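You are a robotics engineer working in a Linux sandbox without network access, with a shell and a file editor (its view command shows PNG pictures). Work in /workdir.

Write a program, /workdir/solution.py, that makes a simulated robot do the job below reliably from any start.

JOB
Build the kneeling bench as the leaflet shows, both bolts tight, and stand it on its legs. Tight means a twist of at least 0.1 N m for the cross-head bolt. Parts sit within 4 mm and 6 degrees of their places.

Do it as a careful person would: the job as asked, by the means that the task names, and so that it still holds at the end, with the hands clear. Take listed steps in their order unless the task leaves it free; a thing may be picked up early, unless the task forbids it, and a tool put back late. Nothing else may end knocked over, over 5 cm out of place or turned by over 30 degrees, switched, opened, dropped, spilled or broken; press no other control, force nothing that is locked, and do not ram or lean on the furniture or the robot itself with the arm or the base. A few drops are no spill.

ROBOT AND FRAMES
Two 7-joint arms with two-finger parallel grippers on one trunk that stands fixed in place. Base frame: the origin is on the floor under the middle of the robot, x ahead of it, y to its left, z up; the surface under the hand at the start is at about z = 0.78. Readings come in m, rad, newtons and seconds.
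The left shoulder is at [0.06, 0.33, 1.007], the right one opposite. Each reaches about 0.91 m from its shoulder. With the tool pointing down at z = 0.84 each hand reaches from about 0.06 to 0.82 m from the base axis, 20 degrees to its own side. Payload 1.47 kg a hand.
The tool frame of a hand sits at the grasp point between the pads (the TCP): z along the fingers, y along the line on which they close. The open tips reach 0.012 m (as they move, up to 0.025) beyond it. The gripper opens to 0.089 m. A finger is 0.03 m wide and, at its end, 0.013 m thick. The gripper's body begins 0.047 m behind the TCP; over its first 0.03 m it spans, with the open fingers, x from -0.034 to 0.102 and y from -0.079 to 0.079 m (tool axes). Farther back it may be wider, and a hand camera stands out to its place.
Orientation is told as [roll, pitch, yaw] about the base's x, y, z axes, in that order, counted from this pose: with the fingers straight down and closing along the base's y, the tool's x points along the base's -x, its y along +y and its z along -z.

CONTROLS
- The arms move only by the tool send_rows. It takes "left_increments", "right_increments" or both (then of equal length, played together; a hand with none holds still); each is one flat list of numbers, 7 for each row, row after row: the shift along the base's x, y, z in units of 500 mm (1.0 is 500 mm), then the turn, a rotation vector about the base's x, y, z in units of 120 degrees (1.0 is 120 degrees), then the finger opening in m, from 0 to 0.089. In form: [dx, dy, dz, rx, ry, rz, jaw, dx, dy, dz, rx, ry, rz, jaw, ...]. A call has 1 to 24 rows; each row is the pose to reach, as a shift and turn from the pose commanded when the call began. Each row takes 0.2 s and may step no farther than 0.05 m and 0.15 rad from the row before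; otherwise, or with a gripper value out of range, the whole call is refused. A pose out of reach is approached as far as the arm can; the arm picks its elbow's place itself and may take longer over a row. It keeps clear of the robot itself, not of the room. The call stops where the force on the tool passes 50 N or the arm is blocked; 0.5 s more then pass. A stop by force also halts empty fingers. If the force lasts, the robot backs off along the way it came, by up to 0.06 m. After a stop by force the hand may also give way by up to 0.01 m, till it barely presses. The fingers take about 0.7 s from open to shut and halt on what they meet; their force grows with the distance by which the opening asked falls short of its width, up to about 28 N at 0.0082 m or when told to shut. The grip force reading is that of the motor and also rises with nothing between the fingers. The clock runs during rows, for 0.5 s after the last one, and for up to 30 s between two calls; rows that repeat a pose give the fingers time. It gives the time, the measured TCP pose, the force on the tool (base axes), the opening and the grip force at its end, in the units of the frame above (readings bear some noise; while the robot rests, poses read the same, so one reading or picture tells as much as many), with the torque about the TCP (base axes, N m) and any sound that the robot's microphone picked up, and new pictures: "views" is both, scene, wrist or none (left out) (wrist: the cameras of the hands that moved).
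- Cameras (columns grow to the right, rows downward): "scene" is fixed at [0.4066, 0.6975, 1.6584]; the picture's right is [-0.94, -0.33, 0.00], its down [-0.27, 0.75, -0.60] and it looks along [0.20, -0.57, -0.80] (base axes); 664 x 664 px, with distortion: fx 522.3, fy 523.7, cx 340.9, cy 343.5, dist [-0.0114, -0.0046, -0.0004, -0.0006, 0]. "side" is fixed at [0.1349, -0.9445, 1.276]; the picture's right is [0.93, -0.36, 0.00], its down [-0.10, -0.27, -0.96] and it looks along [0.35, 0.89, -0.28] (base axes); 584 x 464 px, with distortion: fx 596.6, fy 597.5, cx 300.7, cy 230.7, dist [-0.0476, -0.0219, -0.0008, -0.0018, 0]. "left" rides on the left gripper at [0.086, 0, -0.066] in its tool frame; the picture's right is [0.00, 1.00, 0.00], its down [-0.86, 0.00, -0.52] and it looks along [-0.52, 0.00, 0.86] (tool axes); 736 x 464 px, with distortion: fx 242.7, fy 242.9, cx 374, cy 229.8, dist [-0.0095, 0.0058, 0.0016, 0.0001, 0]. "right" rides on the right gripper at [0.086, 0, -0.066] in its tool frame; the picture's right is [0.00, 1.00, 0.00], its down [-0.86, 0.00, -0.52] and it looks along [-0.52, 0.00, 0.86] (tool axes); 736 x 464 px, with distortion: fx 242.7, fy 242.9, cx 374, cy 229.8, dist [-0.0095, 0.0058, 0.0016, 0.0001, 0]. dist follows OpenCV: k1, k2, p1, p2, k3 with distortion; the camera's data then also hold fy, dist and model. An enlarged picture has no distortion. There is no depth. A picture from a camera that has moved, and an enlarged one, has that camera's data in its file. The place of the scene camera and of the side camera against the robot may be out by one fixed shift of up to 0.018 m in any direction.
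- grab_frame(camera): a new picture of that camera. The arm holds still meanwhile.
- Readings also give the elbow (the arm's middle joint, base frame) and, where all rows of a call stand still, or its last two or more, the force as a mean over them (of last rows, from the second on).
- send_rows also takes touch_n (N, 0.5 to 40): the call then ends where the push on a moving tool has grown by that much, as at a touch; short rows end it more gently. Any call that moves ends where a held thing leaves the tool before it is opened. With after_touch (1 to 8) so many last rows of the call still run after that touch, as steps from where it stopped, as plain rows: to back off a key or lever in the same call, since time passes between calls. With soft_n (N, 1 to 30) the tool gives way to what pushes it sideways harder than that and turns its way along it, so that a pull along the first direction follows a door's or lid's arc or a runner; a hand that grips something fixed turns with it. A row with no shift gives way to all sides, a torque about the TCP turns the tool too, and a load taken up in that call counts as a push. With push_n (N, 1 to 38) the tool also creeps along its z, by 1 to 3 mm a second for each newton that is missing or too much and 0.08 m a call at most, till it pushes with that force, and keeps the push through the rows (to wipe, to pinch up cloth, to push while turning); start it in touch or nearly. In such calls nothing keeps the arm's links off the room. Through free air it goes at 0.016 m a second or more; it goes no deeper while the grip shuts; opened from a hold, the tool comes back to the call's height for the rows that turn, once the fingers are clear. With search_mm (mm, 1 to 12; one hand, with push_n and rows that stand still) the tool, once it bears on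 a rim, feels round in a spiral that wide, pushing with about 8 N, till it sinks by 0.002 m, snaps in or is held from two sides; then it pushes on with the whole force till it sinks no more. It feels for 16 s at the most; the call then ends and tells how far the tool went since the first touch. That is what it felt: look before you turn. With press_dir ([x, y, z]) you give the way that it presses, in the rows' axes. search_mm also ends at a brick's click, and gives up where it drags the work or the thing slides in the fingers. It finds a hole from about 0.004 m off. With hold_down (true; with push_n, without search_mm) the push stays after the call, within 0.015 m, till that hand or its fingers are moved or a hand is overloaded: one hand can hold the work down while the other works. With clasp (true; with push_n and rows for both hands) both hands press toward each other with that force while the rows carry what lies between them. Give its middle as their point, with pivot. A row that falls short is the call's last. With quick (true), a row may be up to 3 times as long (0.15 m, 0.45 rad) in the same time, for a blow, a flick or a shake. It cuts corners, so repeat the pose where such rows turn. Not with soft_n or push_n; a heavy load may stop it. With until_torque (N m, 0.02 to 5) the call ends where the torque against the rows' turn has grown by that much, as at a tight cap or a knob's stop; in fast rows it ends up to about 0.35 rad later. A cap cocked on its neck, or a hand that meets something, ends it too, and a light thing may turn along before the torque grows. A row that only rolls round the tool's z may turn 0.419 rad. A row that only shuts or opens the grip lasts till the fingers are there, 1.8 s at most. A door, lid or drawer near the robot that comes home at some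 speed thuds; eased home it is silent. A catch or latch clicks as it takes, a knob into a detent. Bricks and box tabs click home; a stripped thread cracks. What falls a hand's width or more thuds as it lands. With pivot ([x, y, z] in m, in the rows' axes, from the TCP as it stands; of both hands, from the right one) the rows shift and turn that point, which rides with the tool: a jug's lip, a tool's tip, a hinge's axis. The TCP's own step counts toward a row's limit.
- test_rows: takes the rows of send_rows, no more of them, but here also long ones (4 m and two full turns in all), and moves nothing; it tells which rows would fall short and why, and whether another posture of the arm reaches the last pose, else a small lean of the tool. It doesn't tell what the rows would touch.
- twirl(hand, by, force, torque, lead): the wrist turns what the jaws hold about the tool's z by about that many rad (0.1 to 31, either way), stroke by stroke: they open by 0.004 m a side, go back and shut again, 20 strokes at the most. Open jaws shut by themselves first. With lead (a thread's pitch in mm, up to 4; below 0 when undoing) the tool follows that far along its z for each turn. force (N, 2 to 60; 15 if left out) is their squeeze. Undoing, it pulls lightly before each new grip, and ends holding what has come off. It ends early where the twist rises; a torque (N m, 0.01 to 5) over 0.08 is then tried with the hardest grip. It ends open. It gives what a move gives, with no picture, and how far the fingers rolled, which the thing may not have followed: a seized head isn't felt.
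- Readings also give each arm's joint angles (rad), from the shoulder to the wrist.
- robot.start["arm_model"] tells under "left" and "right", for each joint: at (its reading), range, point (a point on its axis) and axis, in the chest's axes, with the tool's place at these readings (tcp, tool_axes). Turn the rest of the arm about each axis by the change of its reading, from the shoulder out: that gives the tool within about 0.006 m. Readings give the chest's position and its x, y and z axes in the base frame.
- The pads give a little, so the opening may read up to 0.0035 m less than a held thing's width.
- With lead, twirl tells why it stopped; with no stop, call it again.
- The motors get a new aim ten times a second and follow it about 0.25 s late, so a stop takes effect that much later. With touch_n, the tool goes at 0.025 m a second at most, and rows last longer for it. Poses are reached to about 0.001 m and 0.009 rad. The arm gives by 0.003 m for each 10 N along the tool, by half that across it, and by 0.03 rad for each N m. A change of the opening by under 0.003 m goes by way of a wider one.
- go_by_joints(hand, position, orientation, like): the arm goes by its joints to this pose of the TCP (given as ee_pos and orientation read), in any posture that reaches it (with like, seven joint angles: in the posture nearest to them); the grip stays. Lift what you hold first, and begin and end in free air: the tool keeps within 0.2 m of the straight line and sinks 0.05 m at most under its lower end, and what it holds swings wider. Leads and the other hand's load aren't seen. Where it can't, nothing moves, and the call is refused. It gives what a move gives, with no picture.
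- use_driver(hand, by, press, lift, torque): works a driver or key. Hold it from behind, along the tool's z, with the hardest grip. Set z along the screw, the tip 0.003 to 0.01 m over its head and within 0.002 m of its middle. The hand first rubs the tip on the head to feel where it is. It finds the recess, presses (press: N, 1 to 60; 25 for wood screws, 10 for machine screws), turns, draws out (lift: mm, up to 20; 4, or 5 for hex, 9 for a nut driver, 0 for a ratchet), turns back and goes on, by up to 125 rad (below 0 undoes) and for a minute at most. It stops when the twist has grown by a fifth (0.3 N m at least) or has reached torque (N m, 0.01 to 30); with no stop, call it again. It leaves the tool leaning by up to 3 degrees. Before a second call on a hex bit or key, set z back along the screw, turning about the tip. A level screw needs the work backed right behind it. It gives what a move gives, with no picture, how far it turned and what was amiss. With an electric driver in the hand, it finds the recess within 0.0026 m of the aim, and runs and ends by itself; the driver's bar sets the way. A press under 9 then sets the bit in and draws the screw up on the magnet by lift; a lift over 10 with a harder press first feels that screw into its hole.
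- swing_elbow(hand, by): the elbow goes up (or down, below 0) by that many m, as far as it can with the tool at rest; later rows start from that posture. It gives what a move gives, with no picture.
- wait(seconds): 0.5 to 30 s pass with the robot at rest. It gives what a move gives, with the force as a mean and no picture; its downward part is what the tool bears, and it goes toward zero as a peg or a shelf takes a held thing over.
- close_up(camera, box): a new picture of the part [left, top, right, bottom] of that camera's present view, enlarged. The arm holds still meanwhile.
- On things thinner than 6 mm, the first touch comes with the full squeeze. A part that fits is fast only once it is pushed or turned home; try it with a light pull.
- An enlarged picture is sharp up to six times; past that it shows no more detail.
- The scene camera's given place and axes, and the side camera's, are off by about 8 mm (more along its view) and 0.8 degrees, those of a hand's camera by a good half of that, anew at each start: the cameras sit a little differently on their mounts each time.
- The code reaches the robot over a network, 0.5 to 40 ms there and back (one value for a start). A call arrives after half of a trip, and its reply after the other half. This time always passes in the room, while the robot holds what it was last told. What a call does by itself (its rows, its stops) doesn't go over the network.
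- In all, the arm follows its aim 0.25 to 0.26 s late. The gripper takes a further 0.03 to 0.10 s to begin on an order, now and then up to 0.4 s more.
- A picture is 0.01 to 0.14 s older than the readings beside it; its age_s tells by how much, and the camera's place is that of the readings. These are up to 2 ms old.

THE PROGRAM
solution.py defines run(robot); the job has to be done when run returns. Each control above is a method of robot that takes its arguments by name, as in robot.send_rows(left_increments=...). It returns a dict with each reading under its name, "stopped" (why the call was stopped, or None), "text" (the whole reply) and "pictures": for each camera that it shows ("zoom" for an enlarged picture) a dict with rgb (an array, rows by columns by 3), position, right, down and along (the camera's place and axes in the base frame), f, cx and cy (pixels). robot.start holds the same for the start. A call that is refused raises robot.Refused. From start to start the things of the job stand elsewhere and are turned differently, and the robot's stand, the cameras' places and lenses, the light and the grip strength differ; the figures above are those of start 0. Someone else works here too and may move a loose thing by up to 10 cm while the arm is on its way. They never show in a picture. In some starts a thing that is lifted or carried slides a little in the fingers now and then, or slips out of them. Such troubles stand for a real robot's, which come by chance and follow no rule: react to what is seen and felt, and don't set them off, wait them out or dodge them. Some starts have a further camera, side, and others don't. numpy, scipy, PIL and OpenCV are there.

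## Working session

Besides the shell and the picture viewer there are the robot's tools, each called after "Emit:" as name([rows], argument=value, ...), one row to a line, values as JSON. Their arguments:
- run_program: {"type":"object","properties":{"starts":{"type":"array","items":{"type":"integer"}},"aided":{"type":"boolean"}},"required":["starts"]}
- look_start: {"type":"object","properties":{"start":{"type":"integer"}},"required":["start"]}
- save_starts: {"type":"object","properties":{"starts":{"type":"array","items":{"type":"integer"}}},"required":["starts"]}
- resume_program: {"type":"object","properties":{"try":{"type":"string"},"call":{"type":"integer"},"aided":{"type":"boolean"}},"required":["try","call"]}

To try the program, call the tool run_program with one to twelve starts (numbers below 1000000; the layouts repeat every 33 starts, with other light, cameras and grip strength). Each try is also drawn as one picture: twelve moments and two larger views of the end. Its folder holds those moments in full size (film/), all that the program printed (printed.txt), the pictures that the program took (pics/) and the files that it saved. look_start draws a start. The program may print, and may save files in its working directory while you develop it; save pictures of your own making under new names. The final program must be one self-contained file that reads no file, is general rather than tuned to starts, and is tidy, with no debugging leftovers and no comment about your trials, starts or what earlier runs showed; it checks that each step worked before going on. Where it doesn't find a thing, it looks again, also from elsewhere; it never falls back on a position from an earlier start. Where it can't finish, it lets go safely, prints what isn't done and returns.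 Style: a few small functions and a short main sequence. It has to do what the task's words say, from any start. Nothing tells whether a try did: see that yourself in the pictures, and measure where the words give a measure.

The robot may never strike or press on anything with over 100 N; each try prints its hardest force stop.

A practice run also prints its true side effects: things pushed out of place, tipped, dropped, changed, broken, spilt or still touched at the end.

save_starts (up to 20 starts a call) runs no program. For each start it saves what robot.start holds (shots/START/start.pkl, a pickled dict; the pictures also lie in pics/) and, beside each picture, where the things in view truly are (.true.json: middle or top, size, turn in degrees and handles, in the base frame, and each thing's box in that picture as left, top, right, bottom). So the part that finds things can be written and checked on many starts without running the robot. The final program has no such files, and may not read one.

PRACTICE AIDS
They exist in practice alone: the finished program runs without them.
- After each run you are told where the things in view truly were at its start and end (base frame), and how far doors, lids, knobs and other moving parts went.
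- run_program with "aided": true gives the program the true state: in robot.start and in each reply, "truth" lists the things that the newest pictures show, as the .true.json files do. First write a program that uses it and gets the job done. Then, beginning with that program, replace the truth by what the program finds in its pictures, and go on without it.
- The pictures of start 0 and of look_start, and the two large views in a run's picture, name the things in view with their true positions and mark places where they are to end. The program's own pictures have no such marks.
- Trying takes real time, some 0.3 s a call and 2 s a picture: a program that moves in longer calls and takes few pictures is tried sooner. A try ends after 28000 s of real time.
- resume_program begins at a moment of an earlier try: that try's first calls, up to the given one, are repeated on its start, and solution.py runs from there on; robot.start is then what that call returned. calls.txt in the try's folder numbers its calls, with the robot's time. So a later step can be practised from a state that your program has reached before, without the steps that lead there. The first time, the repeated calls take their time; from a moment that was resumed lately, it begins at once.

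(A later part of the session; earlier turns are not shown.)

```bash
cd /workdir && ls -la && wc -l src/*.py && cat build.sh && cat src/a_geometry.py src/b_parts.py
```

```text
total 188
drwxr-xr-x  9 agent agent  4096 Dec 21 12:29 .
drwxr-xr-x 22 root  root   4096 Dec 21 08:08 ..
drwxr-xr-x  2 agent agent  4096 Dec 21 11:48 __pycache__
-rwxr-xr-x  1 agent agent    53 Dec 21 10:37 build.sh
-rw-r--r--  1 agent agent  2549 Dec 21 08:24 cal0.py
-rw-r--r--  1 agent agent  1606 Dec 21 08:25 cal1.py
-rw-r--r--  1 agent agent 50651 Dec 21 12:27 core.py
-rw-r--r--  1 agent agent   572 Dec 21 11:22 dbg.py
-rw-r--r--  1 agent agent   874 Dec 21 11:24 dbg2.py
-rw-r--r--  1 agent agent  2947 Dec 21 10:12 dev.py
-rw-r--r--  1 agent agent  2286 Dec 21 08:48 exp_legs.py
-rw-r--r--  1 agent agent  4041 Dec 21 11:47 fake.py
-rw-r--r--  1 agent agent   458 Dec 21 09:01 last.py
-rw-r--r--  1 agent agent  1867 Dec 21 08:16 lay.py
-rw-r--r--  1 agent agent  3816 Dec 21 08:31 lib.py
-rw-r--r--  1 agent agent   924 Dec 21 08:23 mont.py
drwxr-xr-x  2 agent agent  4096 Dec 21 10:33 old
-rw-r--r--  1 agent agent 12674 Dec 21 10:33 old_core.py
drwxr-xr-x  2 agent agent  4096 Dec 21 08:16 pics
-rw-r--r--  1 agent agent  2057 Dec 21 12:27 recs.py
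drwxr-xr-x 50 agent agent  4096 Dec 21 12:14 runs
drwxr-xr-x 22 agent agent  4096 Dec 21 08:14 shots
-rw-r--r--  1 agent agent  1684 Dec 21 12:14 solution.py
-rw-r--r--  1 agent agent  5220 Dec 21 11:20 spy.py
drwxr-xr-x  2 agent agent  4096 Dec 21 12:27 src
drwxr-xr-x  3 agent agent  4096 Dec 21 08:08 start0
-rw-r--r--  1 agent agent  5423 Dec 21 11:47 stubs.py
-rw-r--r--  1 agent agent  1632 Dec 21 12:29 t_cov.py
-rw-r--r--  1 agent agent   810 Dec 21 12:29 t_held.py
-rw-r--r--  1 agent agent   208 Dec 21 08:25 x0.npy
  131 src/a_geometry.py
   83 src/b_parts.py
  221 src/c_robot.py
  108 src/d_plan.py
   66 src/e_fit.py
   78 src/f_sight.py
  373 src/g_steps.py
   27 src/h_main.py
 1087 total
#!/bin/bash
cat /workdir/src/*.py > /workdir/core.py
"""Builds the kneeling bench (legs, locking bar, two bolts) and stands it on its legs."""
import functools
import itertools
from collections import namedtuple

import cv2
import numpy as np
from scipy import ndimage
from scipy.optimize import least_squares
from scipy.spatial import ConvexHull
from scipy.spatial.transform import Rotation

TABLE = 0.78
X, Y, UP = np.eye(3)


class Trouble(Exception):
    """A step did not work out."""


# ---------------------------------------------------------------- geometry (m, rad)

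def first(items):
    return items[0]


def turn(vector):
    return Rotation.from_rotvec(vector).as_matrix()


def turn_vector(matrix):
    return Rotation.from_matrix(matrix).as_rotvec()


def length(vectors):
    return np.sqrt(np.square(vectors).sum(-1))


def unit(vectors):
    return vectors / np.maximum(length(vectors), 1e-12)[..., None]


def cross(a, b):
    return a[..., [1, 2, 0]] * b[..., [2, 0, 1]] - a[..., [2, 0, 1]] * b[..., [1, 2, 0]]


def wrap(angle):
    return (angle + np.pi) % (2 * np.pi) - np.pi


def heading(vector):
    return np.arctan2(vector[1], vector[0])


def at_height(point, z):
    return np.array([point[0], point[1], z])


class Pose:
    """A rigid frame; pose @ pose chains frames and pose @ points maps points out of it."""

    def __init__(self, p=(0, 0, 0), R=np.eye(3)):
        self.p, self.R = np.array(p, float), np.array(R, float)

    def __matmul__(self, other):
        if isinstance(other, Pose):
            return Pose(self @ other.p, self.R @ other.R)
        return np.asarray(other, float) @ self.R.T + self.p

    def __add__(self, shift):
        return Pose(self.p + shift, self.R)

    x = property(lambda self: self.R[:, 0])
    y = property(lambda self: self.R[:, 1])
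    z = property(lambda self: self.R[:, 2])
    inv = property(lambda self: Pose(-self.p @ self.R, self.R.T))

    def at_height(self, z):
        return Pose(at_height(self.p, z), self.R)

    def turned(self, vector, pivot):
        R = turn(vector)
        return Pose(pivot + R @ (self.p - pivot), R @ self.R)

    def near(self, other, tolerance):
        return length(self.p - other.p) < tolerance and length(turn_vector(self.R @ other.R.T)) < 6 * tolerance


def flat(point=(0, 0, 0), yaw=0.0):
    return Pose(point, turn(UP * yaw))


def glide(start, goal, speed, spin=0.0, pivot=None):
    """Poses, one a row, from start to goal; spin is the part of the turn made about the vertical."""
    swing = turn_vector(goal.R @ (turn(UP * spin) @ start.R).T)
    arm = np.zeros(3) if pivot is None else start.inv @ pivot
    shift, angle = goal @ arm - start @ arm, abs(spin) + length(swing)
    rows = max((length(shift) + angle * length(arm)) / (0.2 * speed), angle / min(0.13, speed), 1e-3)
    steps = np.ones(int(np.ceil(rows)))
    if len(steps) > 2:
        steps = np.r_[0.4, steps, 0.4]
    parts = np.cumsum(steps)[:, None] / steps.sum()
    turns = turn(parts * swing) @ turn(parts * UP * spin) @ start.R
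    return [Pose(start @ arm + part * shift - R @ arm, R) for part, R in zip(parts, turns)]


def box(*limits):
    """A box as its middle and three half edges, from its limits (or half sizes) along x, y and z."""
    limits = np.array([limit if np.ndim(limit) else (-limit, limit) for limit in limits], float)
    return np.vstack([limits.mean(1), np.diag(np.abs(limits[:, 1] - limits[:, 0]) / 2)])


def placed(boxes, pose):
    boxes = np.reshape(boxes, (-1, 4, 3)) @ pose.R.T
    boxes[:, 0] += pose.p
    return boxes


def gaps(movers, obstacles):
    """For each obstacle box, how far it is at least from the nearest moving box (at most 0.05)."""
    apart = movers[:, None, 0] - obstacles[None, :, 0]
    spans = np.abs(movers[:, 1:]).sum(1)[:, None] + np.abs(obstacles[:, 1:]).sum(1)[None]
    i, j = np.nonzero((np.abs(apart) - spans).max(2) < 0.05)
    edges = np.concatenate([movers[i, 1:], obstacles[j, 1:]], 1)
    across = cross(edges[:, :3, None], edges[:, None, 3:]).reshape(-1, 9, 3)
    axes = unit(np.concatenate([edges, across + 1e-9 * edges[:, :1]], 1))
    between = np.abs(axes @ apart[i, j, :, None])[..., 0] - np.abs(axes @ edges.transpose(0, 2, 1)).sum(2)
    result = np.full(len(obstacles), 0.05)
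    np.minimum.at(result, j, between.max(1))
    return result


# ---------------------------------------------------------------- the things of the job

def edges(corners, rounding, spacing):
    """Points along the edges of a convex body less its rounding, each with its tangent and its faces' normals."""
    corners = np.array(corners, float)
    hull, rows = ConvexHull(corners - rounding * np.sign(corners - corners.mean(0))), []
    for (i, k), j in np.ndenumerate(hull.neighbors):
        normals = hull.equations[[i, j], :3]
        a, b = hull.points[np.delete(hull.simplices[i], k)]
        if i < j and normals[0] @ normals[1] < 0.999:
            count = int(np.ceil(np.sqrt(length(b - a) / spacing)))
            rows += [[a + (b - a) * (n + 0.5) / count, unit(b - a), *normals] for n in range(count)]
    return np.array(rows)


def corners_of(boxes):
    boxes = np.reshape(boxes, (-1, 4, 3))
    return (boxes[:, :1] + np.array(list(itertools.product((-1, 1), repeat=3))) @ boxes[:, 1:]).reshape(-1, 3)


def rod(*rings):
    angles = np.linspace(0, 2 * np.pi, 16, endpoint=False)
    return edges([(r * np.cos(a), r * np.sin(a), z) for a in angles for r, z in rings], 0, 0.002)


# boxes: for keeping clear; looks: its edges, their rounding, and a tone that is high on it and low on the table;
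# turns: like poses about z; width and jaw: at and before a grip; lead: the point that enters an opening first.
Kind = namedtuple("Kind", "name boxes looks turns width jaw lead", defaults=(None, 1, 0.0, 0.0, (0, 0, 0)))
Looks = namedtuple("Looks", "edges rounding tone")
# Tones weigh the logarithms of red, green and blue.
CHERRY, RED, YELLOW, GREEN, STEEL = np.array([(16, -24, 8), (2, -2, 0), (-3, 6, -3), (-4, 4, 0), (-4, 0, 4)], np.float32)

# The seat's frame lies on its upturned face, x to the robot's left and y toward the robot.
SEAT_BOX, BAR_BOX = box(0.21, 0.08, (-0.02, 0)), box(0.183, 0.018, 0.009)
DRIVER_BOX = box(0.021, 0.021, (0.086, 0.22))
LEG_CORNERS = [(x, y, z) for x in (-0.009, 0.009) for y, z in ((-0.065, 0), (0.065, 0), (0.065, 0.156), (-0.065, 0.174))]
BAR_CORNERS = corners_of([box(0.171, 0.018, 0.009), box(0.183, 0.015, 0.006)])
SEAT = Kind("seat", [SEAT_BOX], Looks(edges(corners_of(SEAT_BOX), 0.003, 0.0005), 0.003, CHERRY))
LEG = Kind("leg", [box(0.009, 0.065, (0, 0.174))], Looks(edges(LEG_CORNERS, 0.0015, 0.0003), 0.0015, CHERRY),
           1, 0.018, 0.04)
BAR = Kind("locking bar", [BAR_BOX], Looks(edges(BAR_CORNERS, 0.001, 0.0005), 0.001, CHERRY),
           2, 0.036, 0.052, (0.183, 0, 0))
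BOLT = Kind("bolt", [box(0.0045, 0.0045, (-0.039, 0))],
            Looks(np.concatenate([rod((0.0045, 0), (0.0055, -0.001), (0.0055, -0.004)),
                                  rod((0.003, -0.004), (0.003, -0.039))]), 0, STEEL), 24, 0.011, 0.024, (0, 0, -0.039))
DRIVER = Kind("electric driver", [DRIVER_BOX, box(0.008, 0.008, (0, 0.086))],
              Looks(edges(corners_of(DRIVER_BOX), 0.004, 0.0003), 0.004, RED), 4, 0.042, 0.066)
HAND_DRIVER = Kind("hand driver", [box(0.016, 0.016, (0, 0.19))])
TOOL_BLOCK = Kind("tool block", [box(0.095, 0.035, (0, 0.07))])
HOLDER = Kind("leg holder", [box(0.095, 0.08, (0, 0.03))])
MAT = Kind("mat", [box(0.3, 0.065, (0, 0.125))])
TABLE_TOP = Kind("table", [box(1.5, 1.5, (-0.1, 0))])

SEAT_TOP, LEG_FOOT, DRIVER_TIP = TABLE + 0.02, TABLE + 0.014, TABLE + 0.006
SLOT_DEPTH, LEG_FACE = 0.012, 0.009
SLOTS = np.array([[-0.16, 0, -SLOT_DEPTH], [0.16, 0, -SLOT_DEPTH]])
INSERTS = np.array([[-0.085, 0, 0], [0.085, 0, 0]])
BAR_HOLES = INSERTS + UP * 0.009
MORTISE, BAR_RESTS = 0.020, 0.019
BOLT_LOOSE, BOLT_TIGHT, RECESS = 0.0375, 0.032, 0.004


class Part:
    """A thing on the table, or one that rides on a carrier: a hand or the seat."""

    def __init__(self, kind, pose):
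        self.kind = kind
        self.put(pose)

    def put(self, pose, carrier=None):
        self.carrier, self.local = carrier, carrier.pose.inv @ pose if carrier else pose

    pose = property(lambda self: self.carrier.pose @ self.local if self.carrier else self.local)
    boxes = property(lambda self: placed(self.kind.boxes, self.pose))

    def goes_with(self, thing):
        return thing is self or thing is self.carrier or (isinstance(self.carrier, Part) and self.carrier.goes_with(thing))

    def alike(self, pose):
        """The poses in which the part looks and fits the same as in this one."""
        return [pose @ flat(yaw=2 * np.pi * k / self.kind.turns) for k in range(self.kind.turns)]
```

```bash
cd /workdir && cat src/c_robot.py src/d_plan.py
```

```text
# ---------------------------------------------------------------- the robot
# Tool axes: z along the fingers, y along their closing, x toward the hand's camera.

DOWNWARD = np.diag([-1.0, 1.0, -1.0])
MOUNT = np.array([0.0864, 0.0, -0.0661])
SHOULDERS = {"left": np.array([0.06, 0.33, 1.007]), "right": np.array([0.06, -0.33, 1.007])}
UPPER_ARM, FOREARM, WRIST_LENGTH, WRIST_OFFSET = 0.298, 0.351, 0.247, 0.076
TRUNK = np.array([box((-0.1, 0.17), (side * 0.22, side * 0.44), (0.7, 1.35)) for side in (-1, 1)])
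OPEN, FINGERTIP, FINGER_HALF = 0.089, 0.0245, 0.016


def tool_down(point, yaw, lean=0.0):
    """Fingers down with the camera toward yaw; lean tips the fingers toward the camera's side."""
    return Pose(point, turn(UP * (yaw + np.pi)) @ DOWNWARD @ turn(Y * lean))


def tool_yaw(pose):
    """The camera's side of the tool, once the tool is swung straight down."""
    swing = unit(cross(pose.z, -UP)) * np.arccos(np.clip(-pose.z[2], -1, 1))
    return heading(turn(swing) @ pose.x)


@functools.lru_cache
def gripper_boxes(jaw):
    boxes = [box(0.036, 0.054, (-0.155, -0.047)), box((-0.062, -0.035), 0.019, (-0.125, -0.083)),
             box((0.035, 0.113), 0.02, (-0.135, -0.066)), box(0.046, 0.046, (-0.3, -0.155))]
    for thick, along in ((0.013, (-0.015, FINGERTIP)), (0.027, (-0.05, -0.015)), (0.036, (-0.09, -0.047))):
        boxes += [box(FINGER_HALF, (side * jaw / 2, side * (jaw / 2 + thick)), along) for side in (-1, 1)]
    return np.array(boxes)


class View:
    """A picture and its camera."""

    def __init__(self, picture, shift=np.zeros(3), fix=np.zeros(6), in_front=np.zeros((0, 4, 3))):
        self.rgb, self.in_front = picture["rgb"], in_front
        axes = np.array([picture["right"], picture["down"], picture["along"]]).T
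        self.mounted = Pose(picture["position"] - shift, Rotation.from_matrix(axes).as_matrix())
        self.f = np.array([picture["f"], picture.get("fy", picture["f"])])
        self.centre = np.array([picture["cx"], picture["cy"]])
        self.dist = picture.get("dist", np.zeros(5))
        self.size = np.array(self.rgb.shape[1::-1])
        self.adjust(fix)

    def adjust(self, fix):
        self.camera = self.mounted @ Pose(fix[:3], turn(fix[3:]))

    def pixels(self, points):
        local = (np.asarray(points) - self.camera.p) @ self.camera.R
        n = np.clip(local[..., :2] / np.maximum(local[..., 2:], 1e-6), -2.5, 2.5)
        k1, k2, p1, p2, k3 = self.dist
        a, b = n[..., 0], n[..., 1]
        r2 = np.minimum(a * a + b * b, 4.0)
        skew = np.stack([2 * p1 * a * b + p2 * (r2 + 2 * a * a), p1 * (r2 + 2 * b * b) + 2 * p2 * a * b], -1)
        return (n * (1 + r2 * (k1 + r2 * (k2 + r2 * k3)))[..., None] + skew) * self.f + self.centre

    def colours(self):
        return np.log(cv2.GaussianBlur(self.rgb.astype(np.float32), (0, 0), 0.7) + 6)

    def shows(self, points, blockers):
        """Which points lie in the picture, hidden neither by the gripper nor by other boxes."""
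        boxes, pixels = np.concatenate([self.in_front, blockers]), self.pixels(points)
        axes = boxes[:, 1:] / np.square(boxes[:, 1:]).sum(2, keepdims=True)
        start = np.einsum("bij,bj->bi", axes, self.camera.p - boxes[:, 0])
        step = ((points - self.camera.p) @ axes.reshape(-1, 3).T).reshape(len(points), -1, 3) + 1e-12
        enter, leave = ((-np.sign(step) - start) / step).max(2), ((np.sign(step) - start) / step).min(2)
        hidden = ((enter < leave) & (enter < 0.995) & (enter > 0.02)).any(1)
        return ~hidden & np.all((pixels >= 3) & (pixels < self.size - 4), axis=-1)

    def sample(self, image, points, outside=np.nan):
        """The image's values at a two-dimensional array of points in the room."""
        grid = self.pixels(points).astype(np.float32)
        return cv2.remap(image, grid[..., 0], grid[..., 1], cv2.INTER_LINEAR,
                         borderMode=cv2.BORDER_CONSTANT, borderValue=(outside,) * 3)


class Hand:
    """One arm with its gripper and camera."""

    def __init__(self, rig, side):
        self.rig, self.side, self.shoulder = rig, side, SHOULDERS[side]
        self.sign = 1 if side == "left" else -1
        self.jaw, self.fix, self.shifts = min(self.opening, OPEN), np.zeros(6), []
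        self.lens = View(rig.reading["pictures"][side])
        self.mount = Pose(MOUNT, self.pose.R.T @ self.lens.camera.R)
        self.rest = tool_down([0.3, self.sign * 0.55, 1.15], self.sign * 1.0)

    def read(self, name):
        return np.array(self.rig.reading[f"{self.side}_{name}"])

    opening = property(lambda self: float(self.read("opening")))
    other = property(lambda self: next(hand for hand in self.rig.hands if hand is not self))
    held = property(lambda self: next((part for part in self.rig.parts if part.carrier is self), None))

    @property
    def pose(self):
        return Pose(self.read("ee_pos"), Rotation.from_euler("xyz", self.read("orientation")).as_matrix() @ DOWNWARD)

    def wrist(self, pose):
        """The wrist joint's place, counted from the shoulder."""
        arm = pose.p - WRIST_LENGTH * pose.z - self.shoulder
        return arm - WRIST_OFFSET * unit(arm - (arm @ pose.z) * pose.z)

    def roll(self, pose):
        """About the last joint's angle at a pose: 0 with the camera on the far side."""
        return wrap(tool_yaw(pose) - heading(self.wrist(pose)))

    def spare_reach(self, pose):
        """How far the wrist is from the nearer of its outer and inner limits."""
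        distance = length(self.wrist(pose))
        return min(UPPER_ARM + FOREARM - distance, distance - 0.14)

    def drawn_in(self, pose, spare=0.02):
        """The pose, brought level toward the shoulder until it is in reach."""
        while length(self.wrist(pose)) > UPPER_ARM + FOREARM - spare and length(self.wrist(pose)[:2]) > 0.1:
            pose = pose + -0.005 * unit(at_height(self.wrist(pose), 0))
        return pose

    def boxes(self, pose, jaw):
        """The room that the gripper and the forearm take up, with the elbow only half raised."""
        wrist = self.wrist(pose)
        along = (UPPER_ARM ** 2 - FOREARM ** 2 + wrist @ wrist) / (2 * length(wrist))
        elbow = along * unit(wrist) + UP * 0.5 * np.sqrt(max(UPPER_ARM ** 2 - along ** 2, 0))
        half, side = (wrist - elbow) / 2, unit(cross(wrist - elbow, UP + 1e-6))
        forearm = [self.shoulder + elbow + half, half, 0.045 * side, 0.045 * cross(unit(half), side)]
        return np.concatenate([placed(gripper_boxes(jaw), pose), [forearm]])

    def spin_to(self, goal):
        """The turn about the vertical to a goal that stays within the last joint's range."""
        joint = self.sign * self.read("joint angles")[6]
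        roll = joint + wrap(self.roll(self.pose) - joint)
        return self.roll(goal) - roll + wrap(heading(self.wrist(goal)) - heading(self.wrist(self.pose)))

    def rows(self, poses):
        now = self.pose
        return {f"{self.side}_increments": [
            float(value) for pose in poses for value in
            (*(pose.p - now.p) / 0.5, *turn_vector(pose.R @ now.R.T) / np.radians(120), self.jaw)]}

    def follow(self, poses, **options):
        """Play the poses; true if a touch ended them. Any other stop is trouble."""
        while poses:
            count = 1
            while count < min(24, len(poses)) and length(turn_vector(poses[count].R @ self.pose.R.T)) < 2.9:
                count += 1
            reply = self.rig.call("send_rows", **self.rows(poses[:count]), **options)
            stopped = reply["stopped"]
            if stopped and "touch_n" in options and "as much as was asked" in stopped:
                return True
            if stopped or ("out of reach" in reply["text"] and not self.pose.near(poses[count - 1], 0.008)):
                raise Trouble(f"the {self.side} arm stopped: {stopped or 'out of reach'}")
            poses = poses[count:]
            if poses:
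                poses = glide(self.pose, poses[0], 0.24)[:-1] + poses
        return False

    def move(self, goal, speed=0.1, pivot=None, **options):
        return self.follow(glide(self.pose, goal, speed, pivot=pivot), **options)

    def shift(self, offset, speed=0.1, **options):
        return self.move(self.pose + offset, speed, **options)

    def settle(self, goal, point=None):
        """Go to a nearby pose, then shift until the tool, or a point that goes with it, is where it should be."""
        arm = np.zeros(3) if point is None else goal.inv @ point
        if not self.pose.near(goal, 0.0012):
            self.move(goal, 0.06)
        error = goal @ arm - self.pose @ arm
        if np.abs(error).max() > 0.0006:
            self.shift(0.9 * error)

    def grip(self, jaw):
        self.jaw = jaw
        self.follow([self.pose])

    def look(self, points=None, margin=0.0):
        """A picture from this hand, enlarged round the points if there are any."""
        if points is None:
            picture = self.rig.robot.grab_frame(camera=self.side)["pictures"][self.side]
        else:
            self.lens.camera, size = self.pose @ self.mount, self.lens.size
            pixels = self.lens.pixels(np.atleast_2d(points))
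            pad = margin * self.lens.f[0] / length(np.atleast_2d(points) - self.lens.camera.p)[:, None]
            low, high = (pixels - pad).min(0), (pixels + pad).max(0)
            half = np.clip(((high - low) / size).max(), 1 / 6, 0.98) * size / 2
            middle = np.clip((low + high) / 2, half, size - half)
            corners = [int(value) for value in (*(middle - half), *(middle + half))]
            picture = self.rig.robot.close_up(camera=self.side, box=corners)["pictures"]["zoom"]
        self.shifts.append(picture["position"] - self.pose @ MOUNT)
        return View(picture, np.median(self.shifts[-15:], axis=0), self.fix, self.boxes(self.pose, self.opening))


class Rig:
    """The robot with its latest readings, and the things that it knows of."""

    def __init__(self, robot):
        self.robot, self.reading = robot, robot.start
        self.hands = [Hand(self, side) for side in SHOULDERS]
        self.parts = [Part(TABLE_TOP, flat(UP * TABLE))]

    def call(self, name, **arguments):
        self.reading = getattr(self.robot, name)(**arguments)
        return self.reading

    def all(self, kind):
        return [part for part in self.parts if part.kind is kind]

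    def one(self, kind):
        return self.all(kind)[0]

    def boxes(self, without=None):
        """The boxes of all things but those that go with a hand or part."""
        return np.concatenate([part.boxes for part in self.parts if not (without and part.goes_with(without))])

    def riders(self, carrier):
        """The boxes of all that goes with a hand or part, in its own frame."""
        boxes = [part.boxes for part in self.parts if part.goes_with(carrier)]
        return placed(np.concatenate(boxes or [np.zeros((0, 4, 3))]), carrier.pose.inv)


# ---------------------------------------------------------------- choosing grips and ways

TRAVEL, CARRY = 1.05, TABLE + 0.04
Plan = namedtuple("Plan", "cost hand grip ways")


def pinch(point, yaw, lean, aside=0.0):
    """A grip, and its cost, whose lowest fingertip corner is level with a point that lies aside in the pads."""
    tool = tool_down((0, 0, 0), yaw, lean)
    rise = FINGER_HALF * abs(np.sin(lean)) + aside * np.sin(lean)
    return tool + (point + UP * rise - tool @ [aside, 0, FINGERTIP]), 8 * lean ** 2


def strain(hand, poses, jaw, obstacles):
    """How awkward some poses are for a hand; infinite if one is out of reach or touches something."""
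    reach = np.array([hand.spare_reach(pose) for pose in poses])
    roll = np.abs([hand.roll(pose) for pose in poses])
    if reach.min() < 0.005 or roll.max() > 2.7:
        return np.inf
    free = gaps(np.concatenate([hand.boxes(pose, jaw) for pose in poses]), obstacles)
    if free.min() < 0.0015:
        return np.inf
    return (0.02 / reach.min()) ** 2 + (roll.max() / 2.3) ** 4 + np.sum((0.008 / free) ** 2)


def best_ways(hand, part, grip, stations, budget=np.inf):
    """One way (a list of the part's poses) from each station, such that a grip suits them all; after their cost."""
    others, chains = hand.rig.boxes(part), [(0.0, [], None)]
    for station in stations:
        longer = []
        for way in station:
            poses = [pose @ grip for pose in way]
            own = strain(hand, poses, part.kind.jaw, np.concatenate([others, placed(part.kind.boxes, way[0])]))
            yaw = hand.roll(poses[0]) + heading(hand.wrist(poses[0]))
            longer.append(min(((cost + own + (0.1 * (yaw - last) ** 2 if ways else 0), ways + [way], yaw)
                               for cost, ways, last in chains), key=first))
        chains = [chain for chain in longer if chain[0] < budget]
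        if not chains:
            return np.inf, None
    return min(chains, key=first)[:2]


def choose(rig, part, grips, *stations):
    """The hand and grip that serve best at all stations, each of which offers several ways."""
    best = Plan(np.inf, None, None, None)
    for (grip, cost), hand in itertools.product(sorted(grips, key=lambda grip: grip[1]), rig.hands):
        if cost < best.cost:
            extra, ways = best_ways(hand, part, grip, stations, best.cost - cost)
            if ways:
                best = Plan(cost + extra, hand, grip, ways)
    return best


def upright_ways(part, pose, rise):
    return [[alike, alike + UP * rise / 2, alike + UP * rise] for alike in part.alike(pose)]


def detours():
    """Ways round things, cheapest first: extra height, a midpoint's shift, the turn's share on reaching and leaving it."""
    sides = [np.zeros(3)] + [far * flat(yaw=k * np.pi / 4).x for far in (0.08, 0.16, 0.26, 0.36) for k in range(8)]
    shares = {(0.5, 0.5): 0, (0, 0): 0.03, (1, 1): 0.03, (0, 1): 0.08}
    options = itertools.product((0, 0.015, 0.035, 0.06, 0.1, 0.14, 0.175, 0.23), sides, shares)
    return sorted(options, key=lambda option: 2.5 * option[0] + length(option[1]) + shares[option[2]])


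def route(hand, goal):
    """Poses that take a hand to a goal, in reach and clear of all things, with its load over the table."""
    rig, start = hand.rig, hand.pose
    load, obstacles = rig.riders(hand), rig.boxes(hand)

    def room(pose):
        carried = placed(load, pose)
        free = gaps(np.concatenate([hand.boxes(pose, hand.jaw), carried]), obstacles)
        if not len(load):
            return free
        return np.r_[free, gaps(carried, TRUNK), 0.07 - (rig.front.inv @ carried[0, 0])[1]]

    if len(load):
        hanging = placed(load, start)
        floor = CARRY + start.p[2] - (hanging[:, 0, 2] - np.abs(hanging[:, 1:, 2]).sum(1)).min()
    else:
        floor = TRAVEL if length((goal.p - start.p)[:2]) > 0.12 else max(start.p[2], goal.p[2])
    at_ends = np.minimum(room(start), room(goal)) - 0.002
    spin, speed = hand.spin_to(goal), 0.12 if len(load) else 0.22
    swing = turn_vector(goal.R @ (turn(UP * spin) @ start.R).T)
    for margin, (rise, side, shares) in itertools.product((0.018, 0.008), detours()):
        over, onto = (hand.drawn_in(end.at_height(max(end.p[2], floor + rise)), 0.004) for end in (start, goal))
        middle = [hand.drawn_in(Pose((over.p + onto.p) / 2 + side, turn(share * swing) @ turn(UP * share * spin) @ start.R))
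                  for share in shares]
        stops, spins = [start, over, *middle, onto, goal], spin * np.diff([0, 0, *shares, 1, 1])
        poses = [pose for a, b, part in zip(stops, stops[1:], spins) if not a.near(b, 1e-4)
                 for pose in glide(a, b, speed, part)]
        mixed = [pose for k in (3, 1, 5, 0, 2, 4) for pose in poses[k::6]]
        if all(hand.spare_reach(pose) > 0 and np.all(room(pose) >= np.minimum(margin, at_ends)) for pose in mixed):
            return poses
    raise Trouble(f"no free way for the {hand.side} hand")


def park(hand):
    if not hand.pose.near(hand.rest, 0.03):
        hand.follow(route(hand, hand.rest))


def travel(hand, goal):
    park(hand.other)
    hand.follow(route(hand, goal))
```

```bash
cd /workdir && cat src/e_fit.py src/f_sight.py src/h_main.py
```

```text
# ---------------------------------------------------------------- fitting a thing's outline to pictures

def silhouette(view, part, motion, blockers):
    """The visible points of a part's outline once it is moved, with the directions that lead out of it."""
    looks = part.kind.looks
    points, tangents, *faces = placed(looks.edges, motion @ part.pose).transpose(1, 0, 2)
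    rays = unit(points - view.camera.p)
    outward = unit(cross(tangents, rays))
    outward *= np.sign((outward * (faces[0] + faces[1])).sum(1))[:, None]
    points = points + looks.rounding * outward
    keep = (faces[0] * rays).sum(1) * (faces[1] * rays).sum(1) < 0
    keep[keep] = view.shows(points[keep], blockers)
    return points[keep], outward[keep]


def edge_profiles(view, points, outward, reach, tone):
    """How much each place on lines across the outline looks like the part's edge; with the lines' steps."""
    steps = np.maximum(reach / 44, 0.6 * length(points - view.camera.p) / view.f[0])
    lines = points[:, None] + (steps[:, None] * np.arange(-48, 49))[..., None] * outward[:, None]
    colours = view.sample(view.colours, lines)
    drop = np.nan_to_num(ndimage.correlate1d(colours, [0.2, 0.4, 0.4, 0, -0.4, -0.4, -0.2], axis=1))
    toned, contrast = drop @ tone, length(drop) / 0.2
    return 0.6 * toned / (1 + np.abs(toned)) + 0.4 * contrast / (1 + contrast), steps


@functools.lru_cache
def trial_moves(count):
    """Trial weights for so many motions: none, each motion by itself, and a fixed scatter of mixtures."""
    single = (np.linspace(-1, 1, 16)[:, None, None] * np.eye(count)).reshape(-1, count)
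    scatter = np.random.default_rng(0).uniform(-1, 1, (400 * count, count))
    return np.concatenate([np.zeros((1, count)), single, scatter, scatter[::3] / 2])


def fit(views, parts, motions, pivot, rounds=9):
    """Move parts together until their outlines lie on edges in the pictures; gives the motion and its match.

    Each row of motions is the farthest shift and turn (about a pivot) to try in one direction."""
    rig, motion, trials = views[0].rig, Pose(), trial_moves(len(motions))
    for scale in 0.62 ** np.arange(rounds):
        score, count = np.zeros(len(trials)), 0
        for view, part in itertools.product(views, parts):
            others = [placed(other.boxes, motion) if other in parts else other.boxes
                      for other in rig.parts[1:] if other is not part]
            points, outward = silhouette(view, part, motion, np.concatenate(others + [np.zeros((0, 4, 3))]))
            if len(points):
                slopes = scale * np.c_[outward, cross(points - motion @ pivot, outward)] @ motions.T
                table, steps = edge_profiles(view, points, outward, np.abs(slopes).sum(1), part.kind.looks.tone)
                slack = np.median(np.abs(slopes).sum(1) / steps) / 7
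                table = ndimage.gaussian_filter1d(ndimage.maximum_filter1d(table, 1 + 2 * int(slack)), 0.3 + slack / 2)
                places = (trials @ (slopes / steps[:, None]).T + 48 + 97 * np.arange(len(points))).astype(np.float32)
                whole, table = places.astype(int), table.ravel()
                score += (table[whole] + (places - whole) * (table[whole + 1] - table[whole])).sum(1)
                count += len(points)
        best = np.argmax(score - 0.002 * count * scale * length(trials))
        step = scale * trials[best] @ motions
        motion = motion.turned(step[3:], motion @ pivot) + step[:3]
    return motion, score[best] / (count + 10)


def shifts(*vectors):
    return np.c_[vectors, np.zeros((len(vectors), 3))]


def turns(*vectors):
    return np.c_[np.zeros((len(vectors), 3)), vectors]

# ---------------------------------------------------------------- finding things

def disc(radius, step, inner=0.0):
    n = int(radius / step) + 2
    r = np.hypot(*np.mgrid[-n:n + 1, -n:n + 1]) * step
    weights = np.clip((radius - r) / step + 0.5, 0, 1) * (np.clip((r - inner) / step + 0.5, 0, 1) if inner else 1)
    return (weights / weights.sum()).astype(np.float32)


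def peak(score):
    """The place of a map's greatest value, to a fraction of a cell, from the map's middle."""
    i, j = np.unravel_index(np.argmax(score[1:-1, 1:-1]), np.array(score.shape) - 2)
    fine = [0.5 * (a - c) / min(a - 2 * b + c, -1e-9) for a, b, c in (score[i:i + 3, j + 1], score[i + 1, j:j + 3])]
    return np.array([i, j]) + 1 + np.clip(fine, -1, 1) - (np.array(score.shape) - 1) / 2, score[i + 1, j + 1]


def grid(frame, half, step):
    """Points on a frame's x-y plane, with rows along x."""
    xs, ys = (np.arange(-round(h / step), round(h / step) + 1) * step for h in np.broadcast_to(half, 2))
    return frame.p + xs[:, None, None] * frame.x + ys[None, :, None] * frame.y


def find_insert(view, near, reach):
    """A brass ring round a dark hole, within reach of a point; gives the point and the match."""
    step = 0.0002
    patch = np.nan_to_num(view.sample(view.rgb.astype(np.float32), grid(flat(near), reach + 0.011, step)))
    light = np.log(patch.sum(2) + 30)
    yellow = (patch[..., 1] - patch[..., 2]) / (patch[..., 0] + 20)
    mean = lambda image, outer, inner=0.0: cv2.filter2D(image, -1, disc(outer, step, inner))
    ring = mean(yellow, 0.0064, 0.0048) - mean(yellow, 0.0080, 0.0064)
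    dark = mean(light, 0.0062, 0.0042) - mean(light, 0.0027)
    offset, match = peak(ring * np.clip(dark, 0, 0.6) / 0.6)
    return near + [*(offset * step), 0], match


def lookout(hand, point, height, roll, lean):
    """A pose in reach with the hand's camera about over a point."""
    tool = tool_down(at_height(point, height), heading(point - hand.shoulder) + roll, lean)
    return hand.drawn_in(tool + -0.03 * at_height(tool.x, 0), 0.03)


def calibrate(hand):
    """Find how the hand's camera sits on its mount, and the seat, from four views of the two inserts."""
    seat, seen = hand.rig.one(SEAT), []
    for roll, height in ((-2.0, 1.08), (-0.7, 1.05), (0.7, 1.1), (2.0, 1.05))[::hand.sign]:
        travel(hand, lookout(hand, seat.pose.p, height, roll, 0))
        view = hand.look(seat.pose @ INSERTS, 0.03)
        for insert in INSERTS:
            point, match = find_insert(view, seat.pose @ insert, 0.015)
            if match > 0.03:
                seen.append((view, insert, view.pixels(point)))

    def errors(x):
        pose = flat([x[6], x[7], SEAT_TOP + x[9]], x[8])
        for view, _, _ in seen:
            view.adjust(x[:6])
        misses = [1000 * (view.pixels(pose @ insert) - pixel) / view.f for view, insert, pixel in seen]
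        return np.r_[np.ravel(misses), 150 * x[9], 75 * x[:3], 40 * x[3:6]]

    start = np.r_[hand.fix, seat.pose.p[:2], heading(seat.pose.x), 0]
    result = least_squares(errors, start, x_scale=0.001, loss="soft_l1", f_scale=2.0)
    hand.fix = result.x[:6]
    seat.put(flat([*result.x[6:8], SEAT_TOP], result.x[8]))
    return result, len(seen)


def survey_views(hand):
    """Pictures straight down on the table behind the seat, on a hand's own side."""
    seat, views = hand.rig.one(SEAT), []
    spots = ((0.03, -0.2), (0.2, -0.4), (0.4, -0.15)) if hand.sign > 0 else ((0.02, -0.33), (-0.15, -0.3), (-0.32, -0.08))
    for spot in spots:
        point = seat.pose @ [*spot, 0]
        travel(hand, lookout(hand, point, 1.12, 0, 0.54))
        middle = at_height(hand.pose @ MOUNT + 0.1 * at_height(hand.pose.x, 0), TABLE)
        views += [hand.look(), hand.look(middle, 0.22)]
    return views


# ---------------------------------------------------------------- the job

def get_ready(rig):
    for hand in rig.hands:
        hand.move(hand.drawn_in(hand.pose.at_height(max(hand.pose.p[2], 1.1))))
    for hand in rig.hands:
        park(hand)
    find_seat(rig)
    views = []
    for hand in rig.hands[::-1]:
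        calibrate(hand)
        views += survey_views(hand)
    rig.front = rig.one(SEAT).pose
    survey(rig, views)


STEPS = (("finding the parts", get_ready), ("the legs", set_legs), ("the locking bar", fit_bar),
         ("the bolts", set_bolts), ("tightening the bolts", tighten), ("standing the bench up", stand_up))


def run(robot):
    rig = Rig(robot)
    for name, step in STEPS:
        step(rig)
    for hand in rig.hands:
        park(hand)
```

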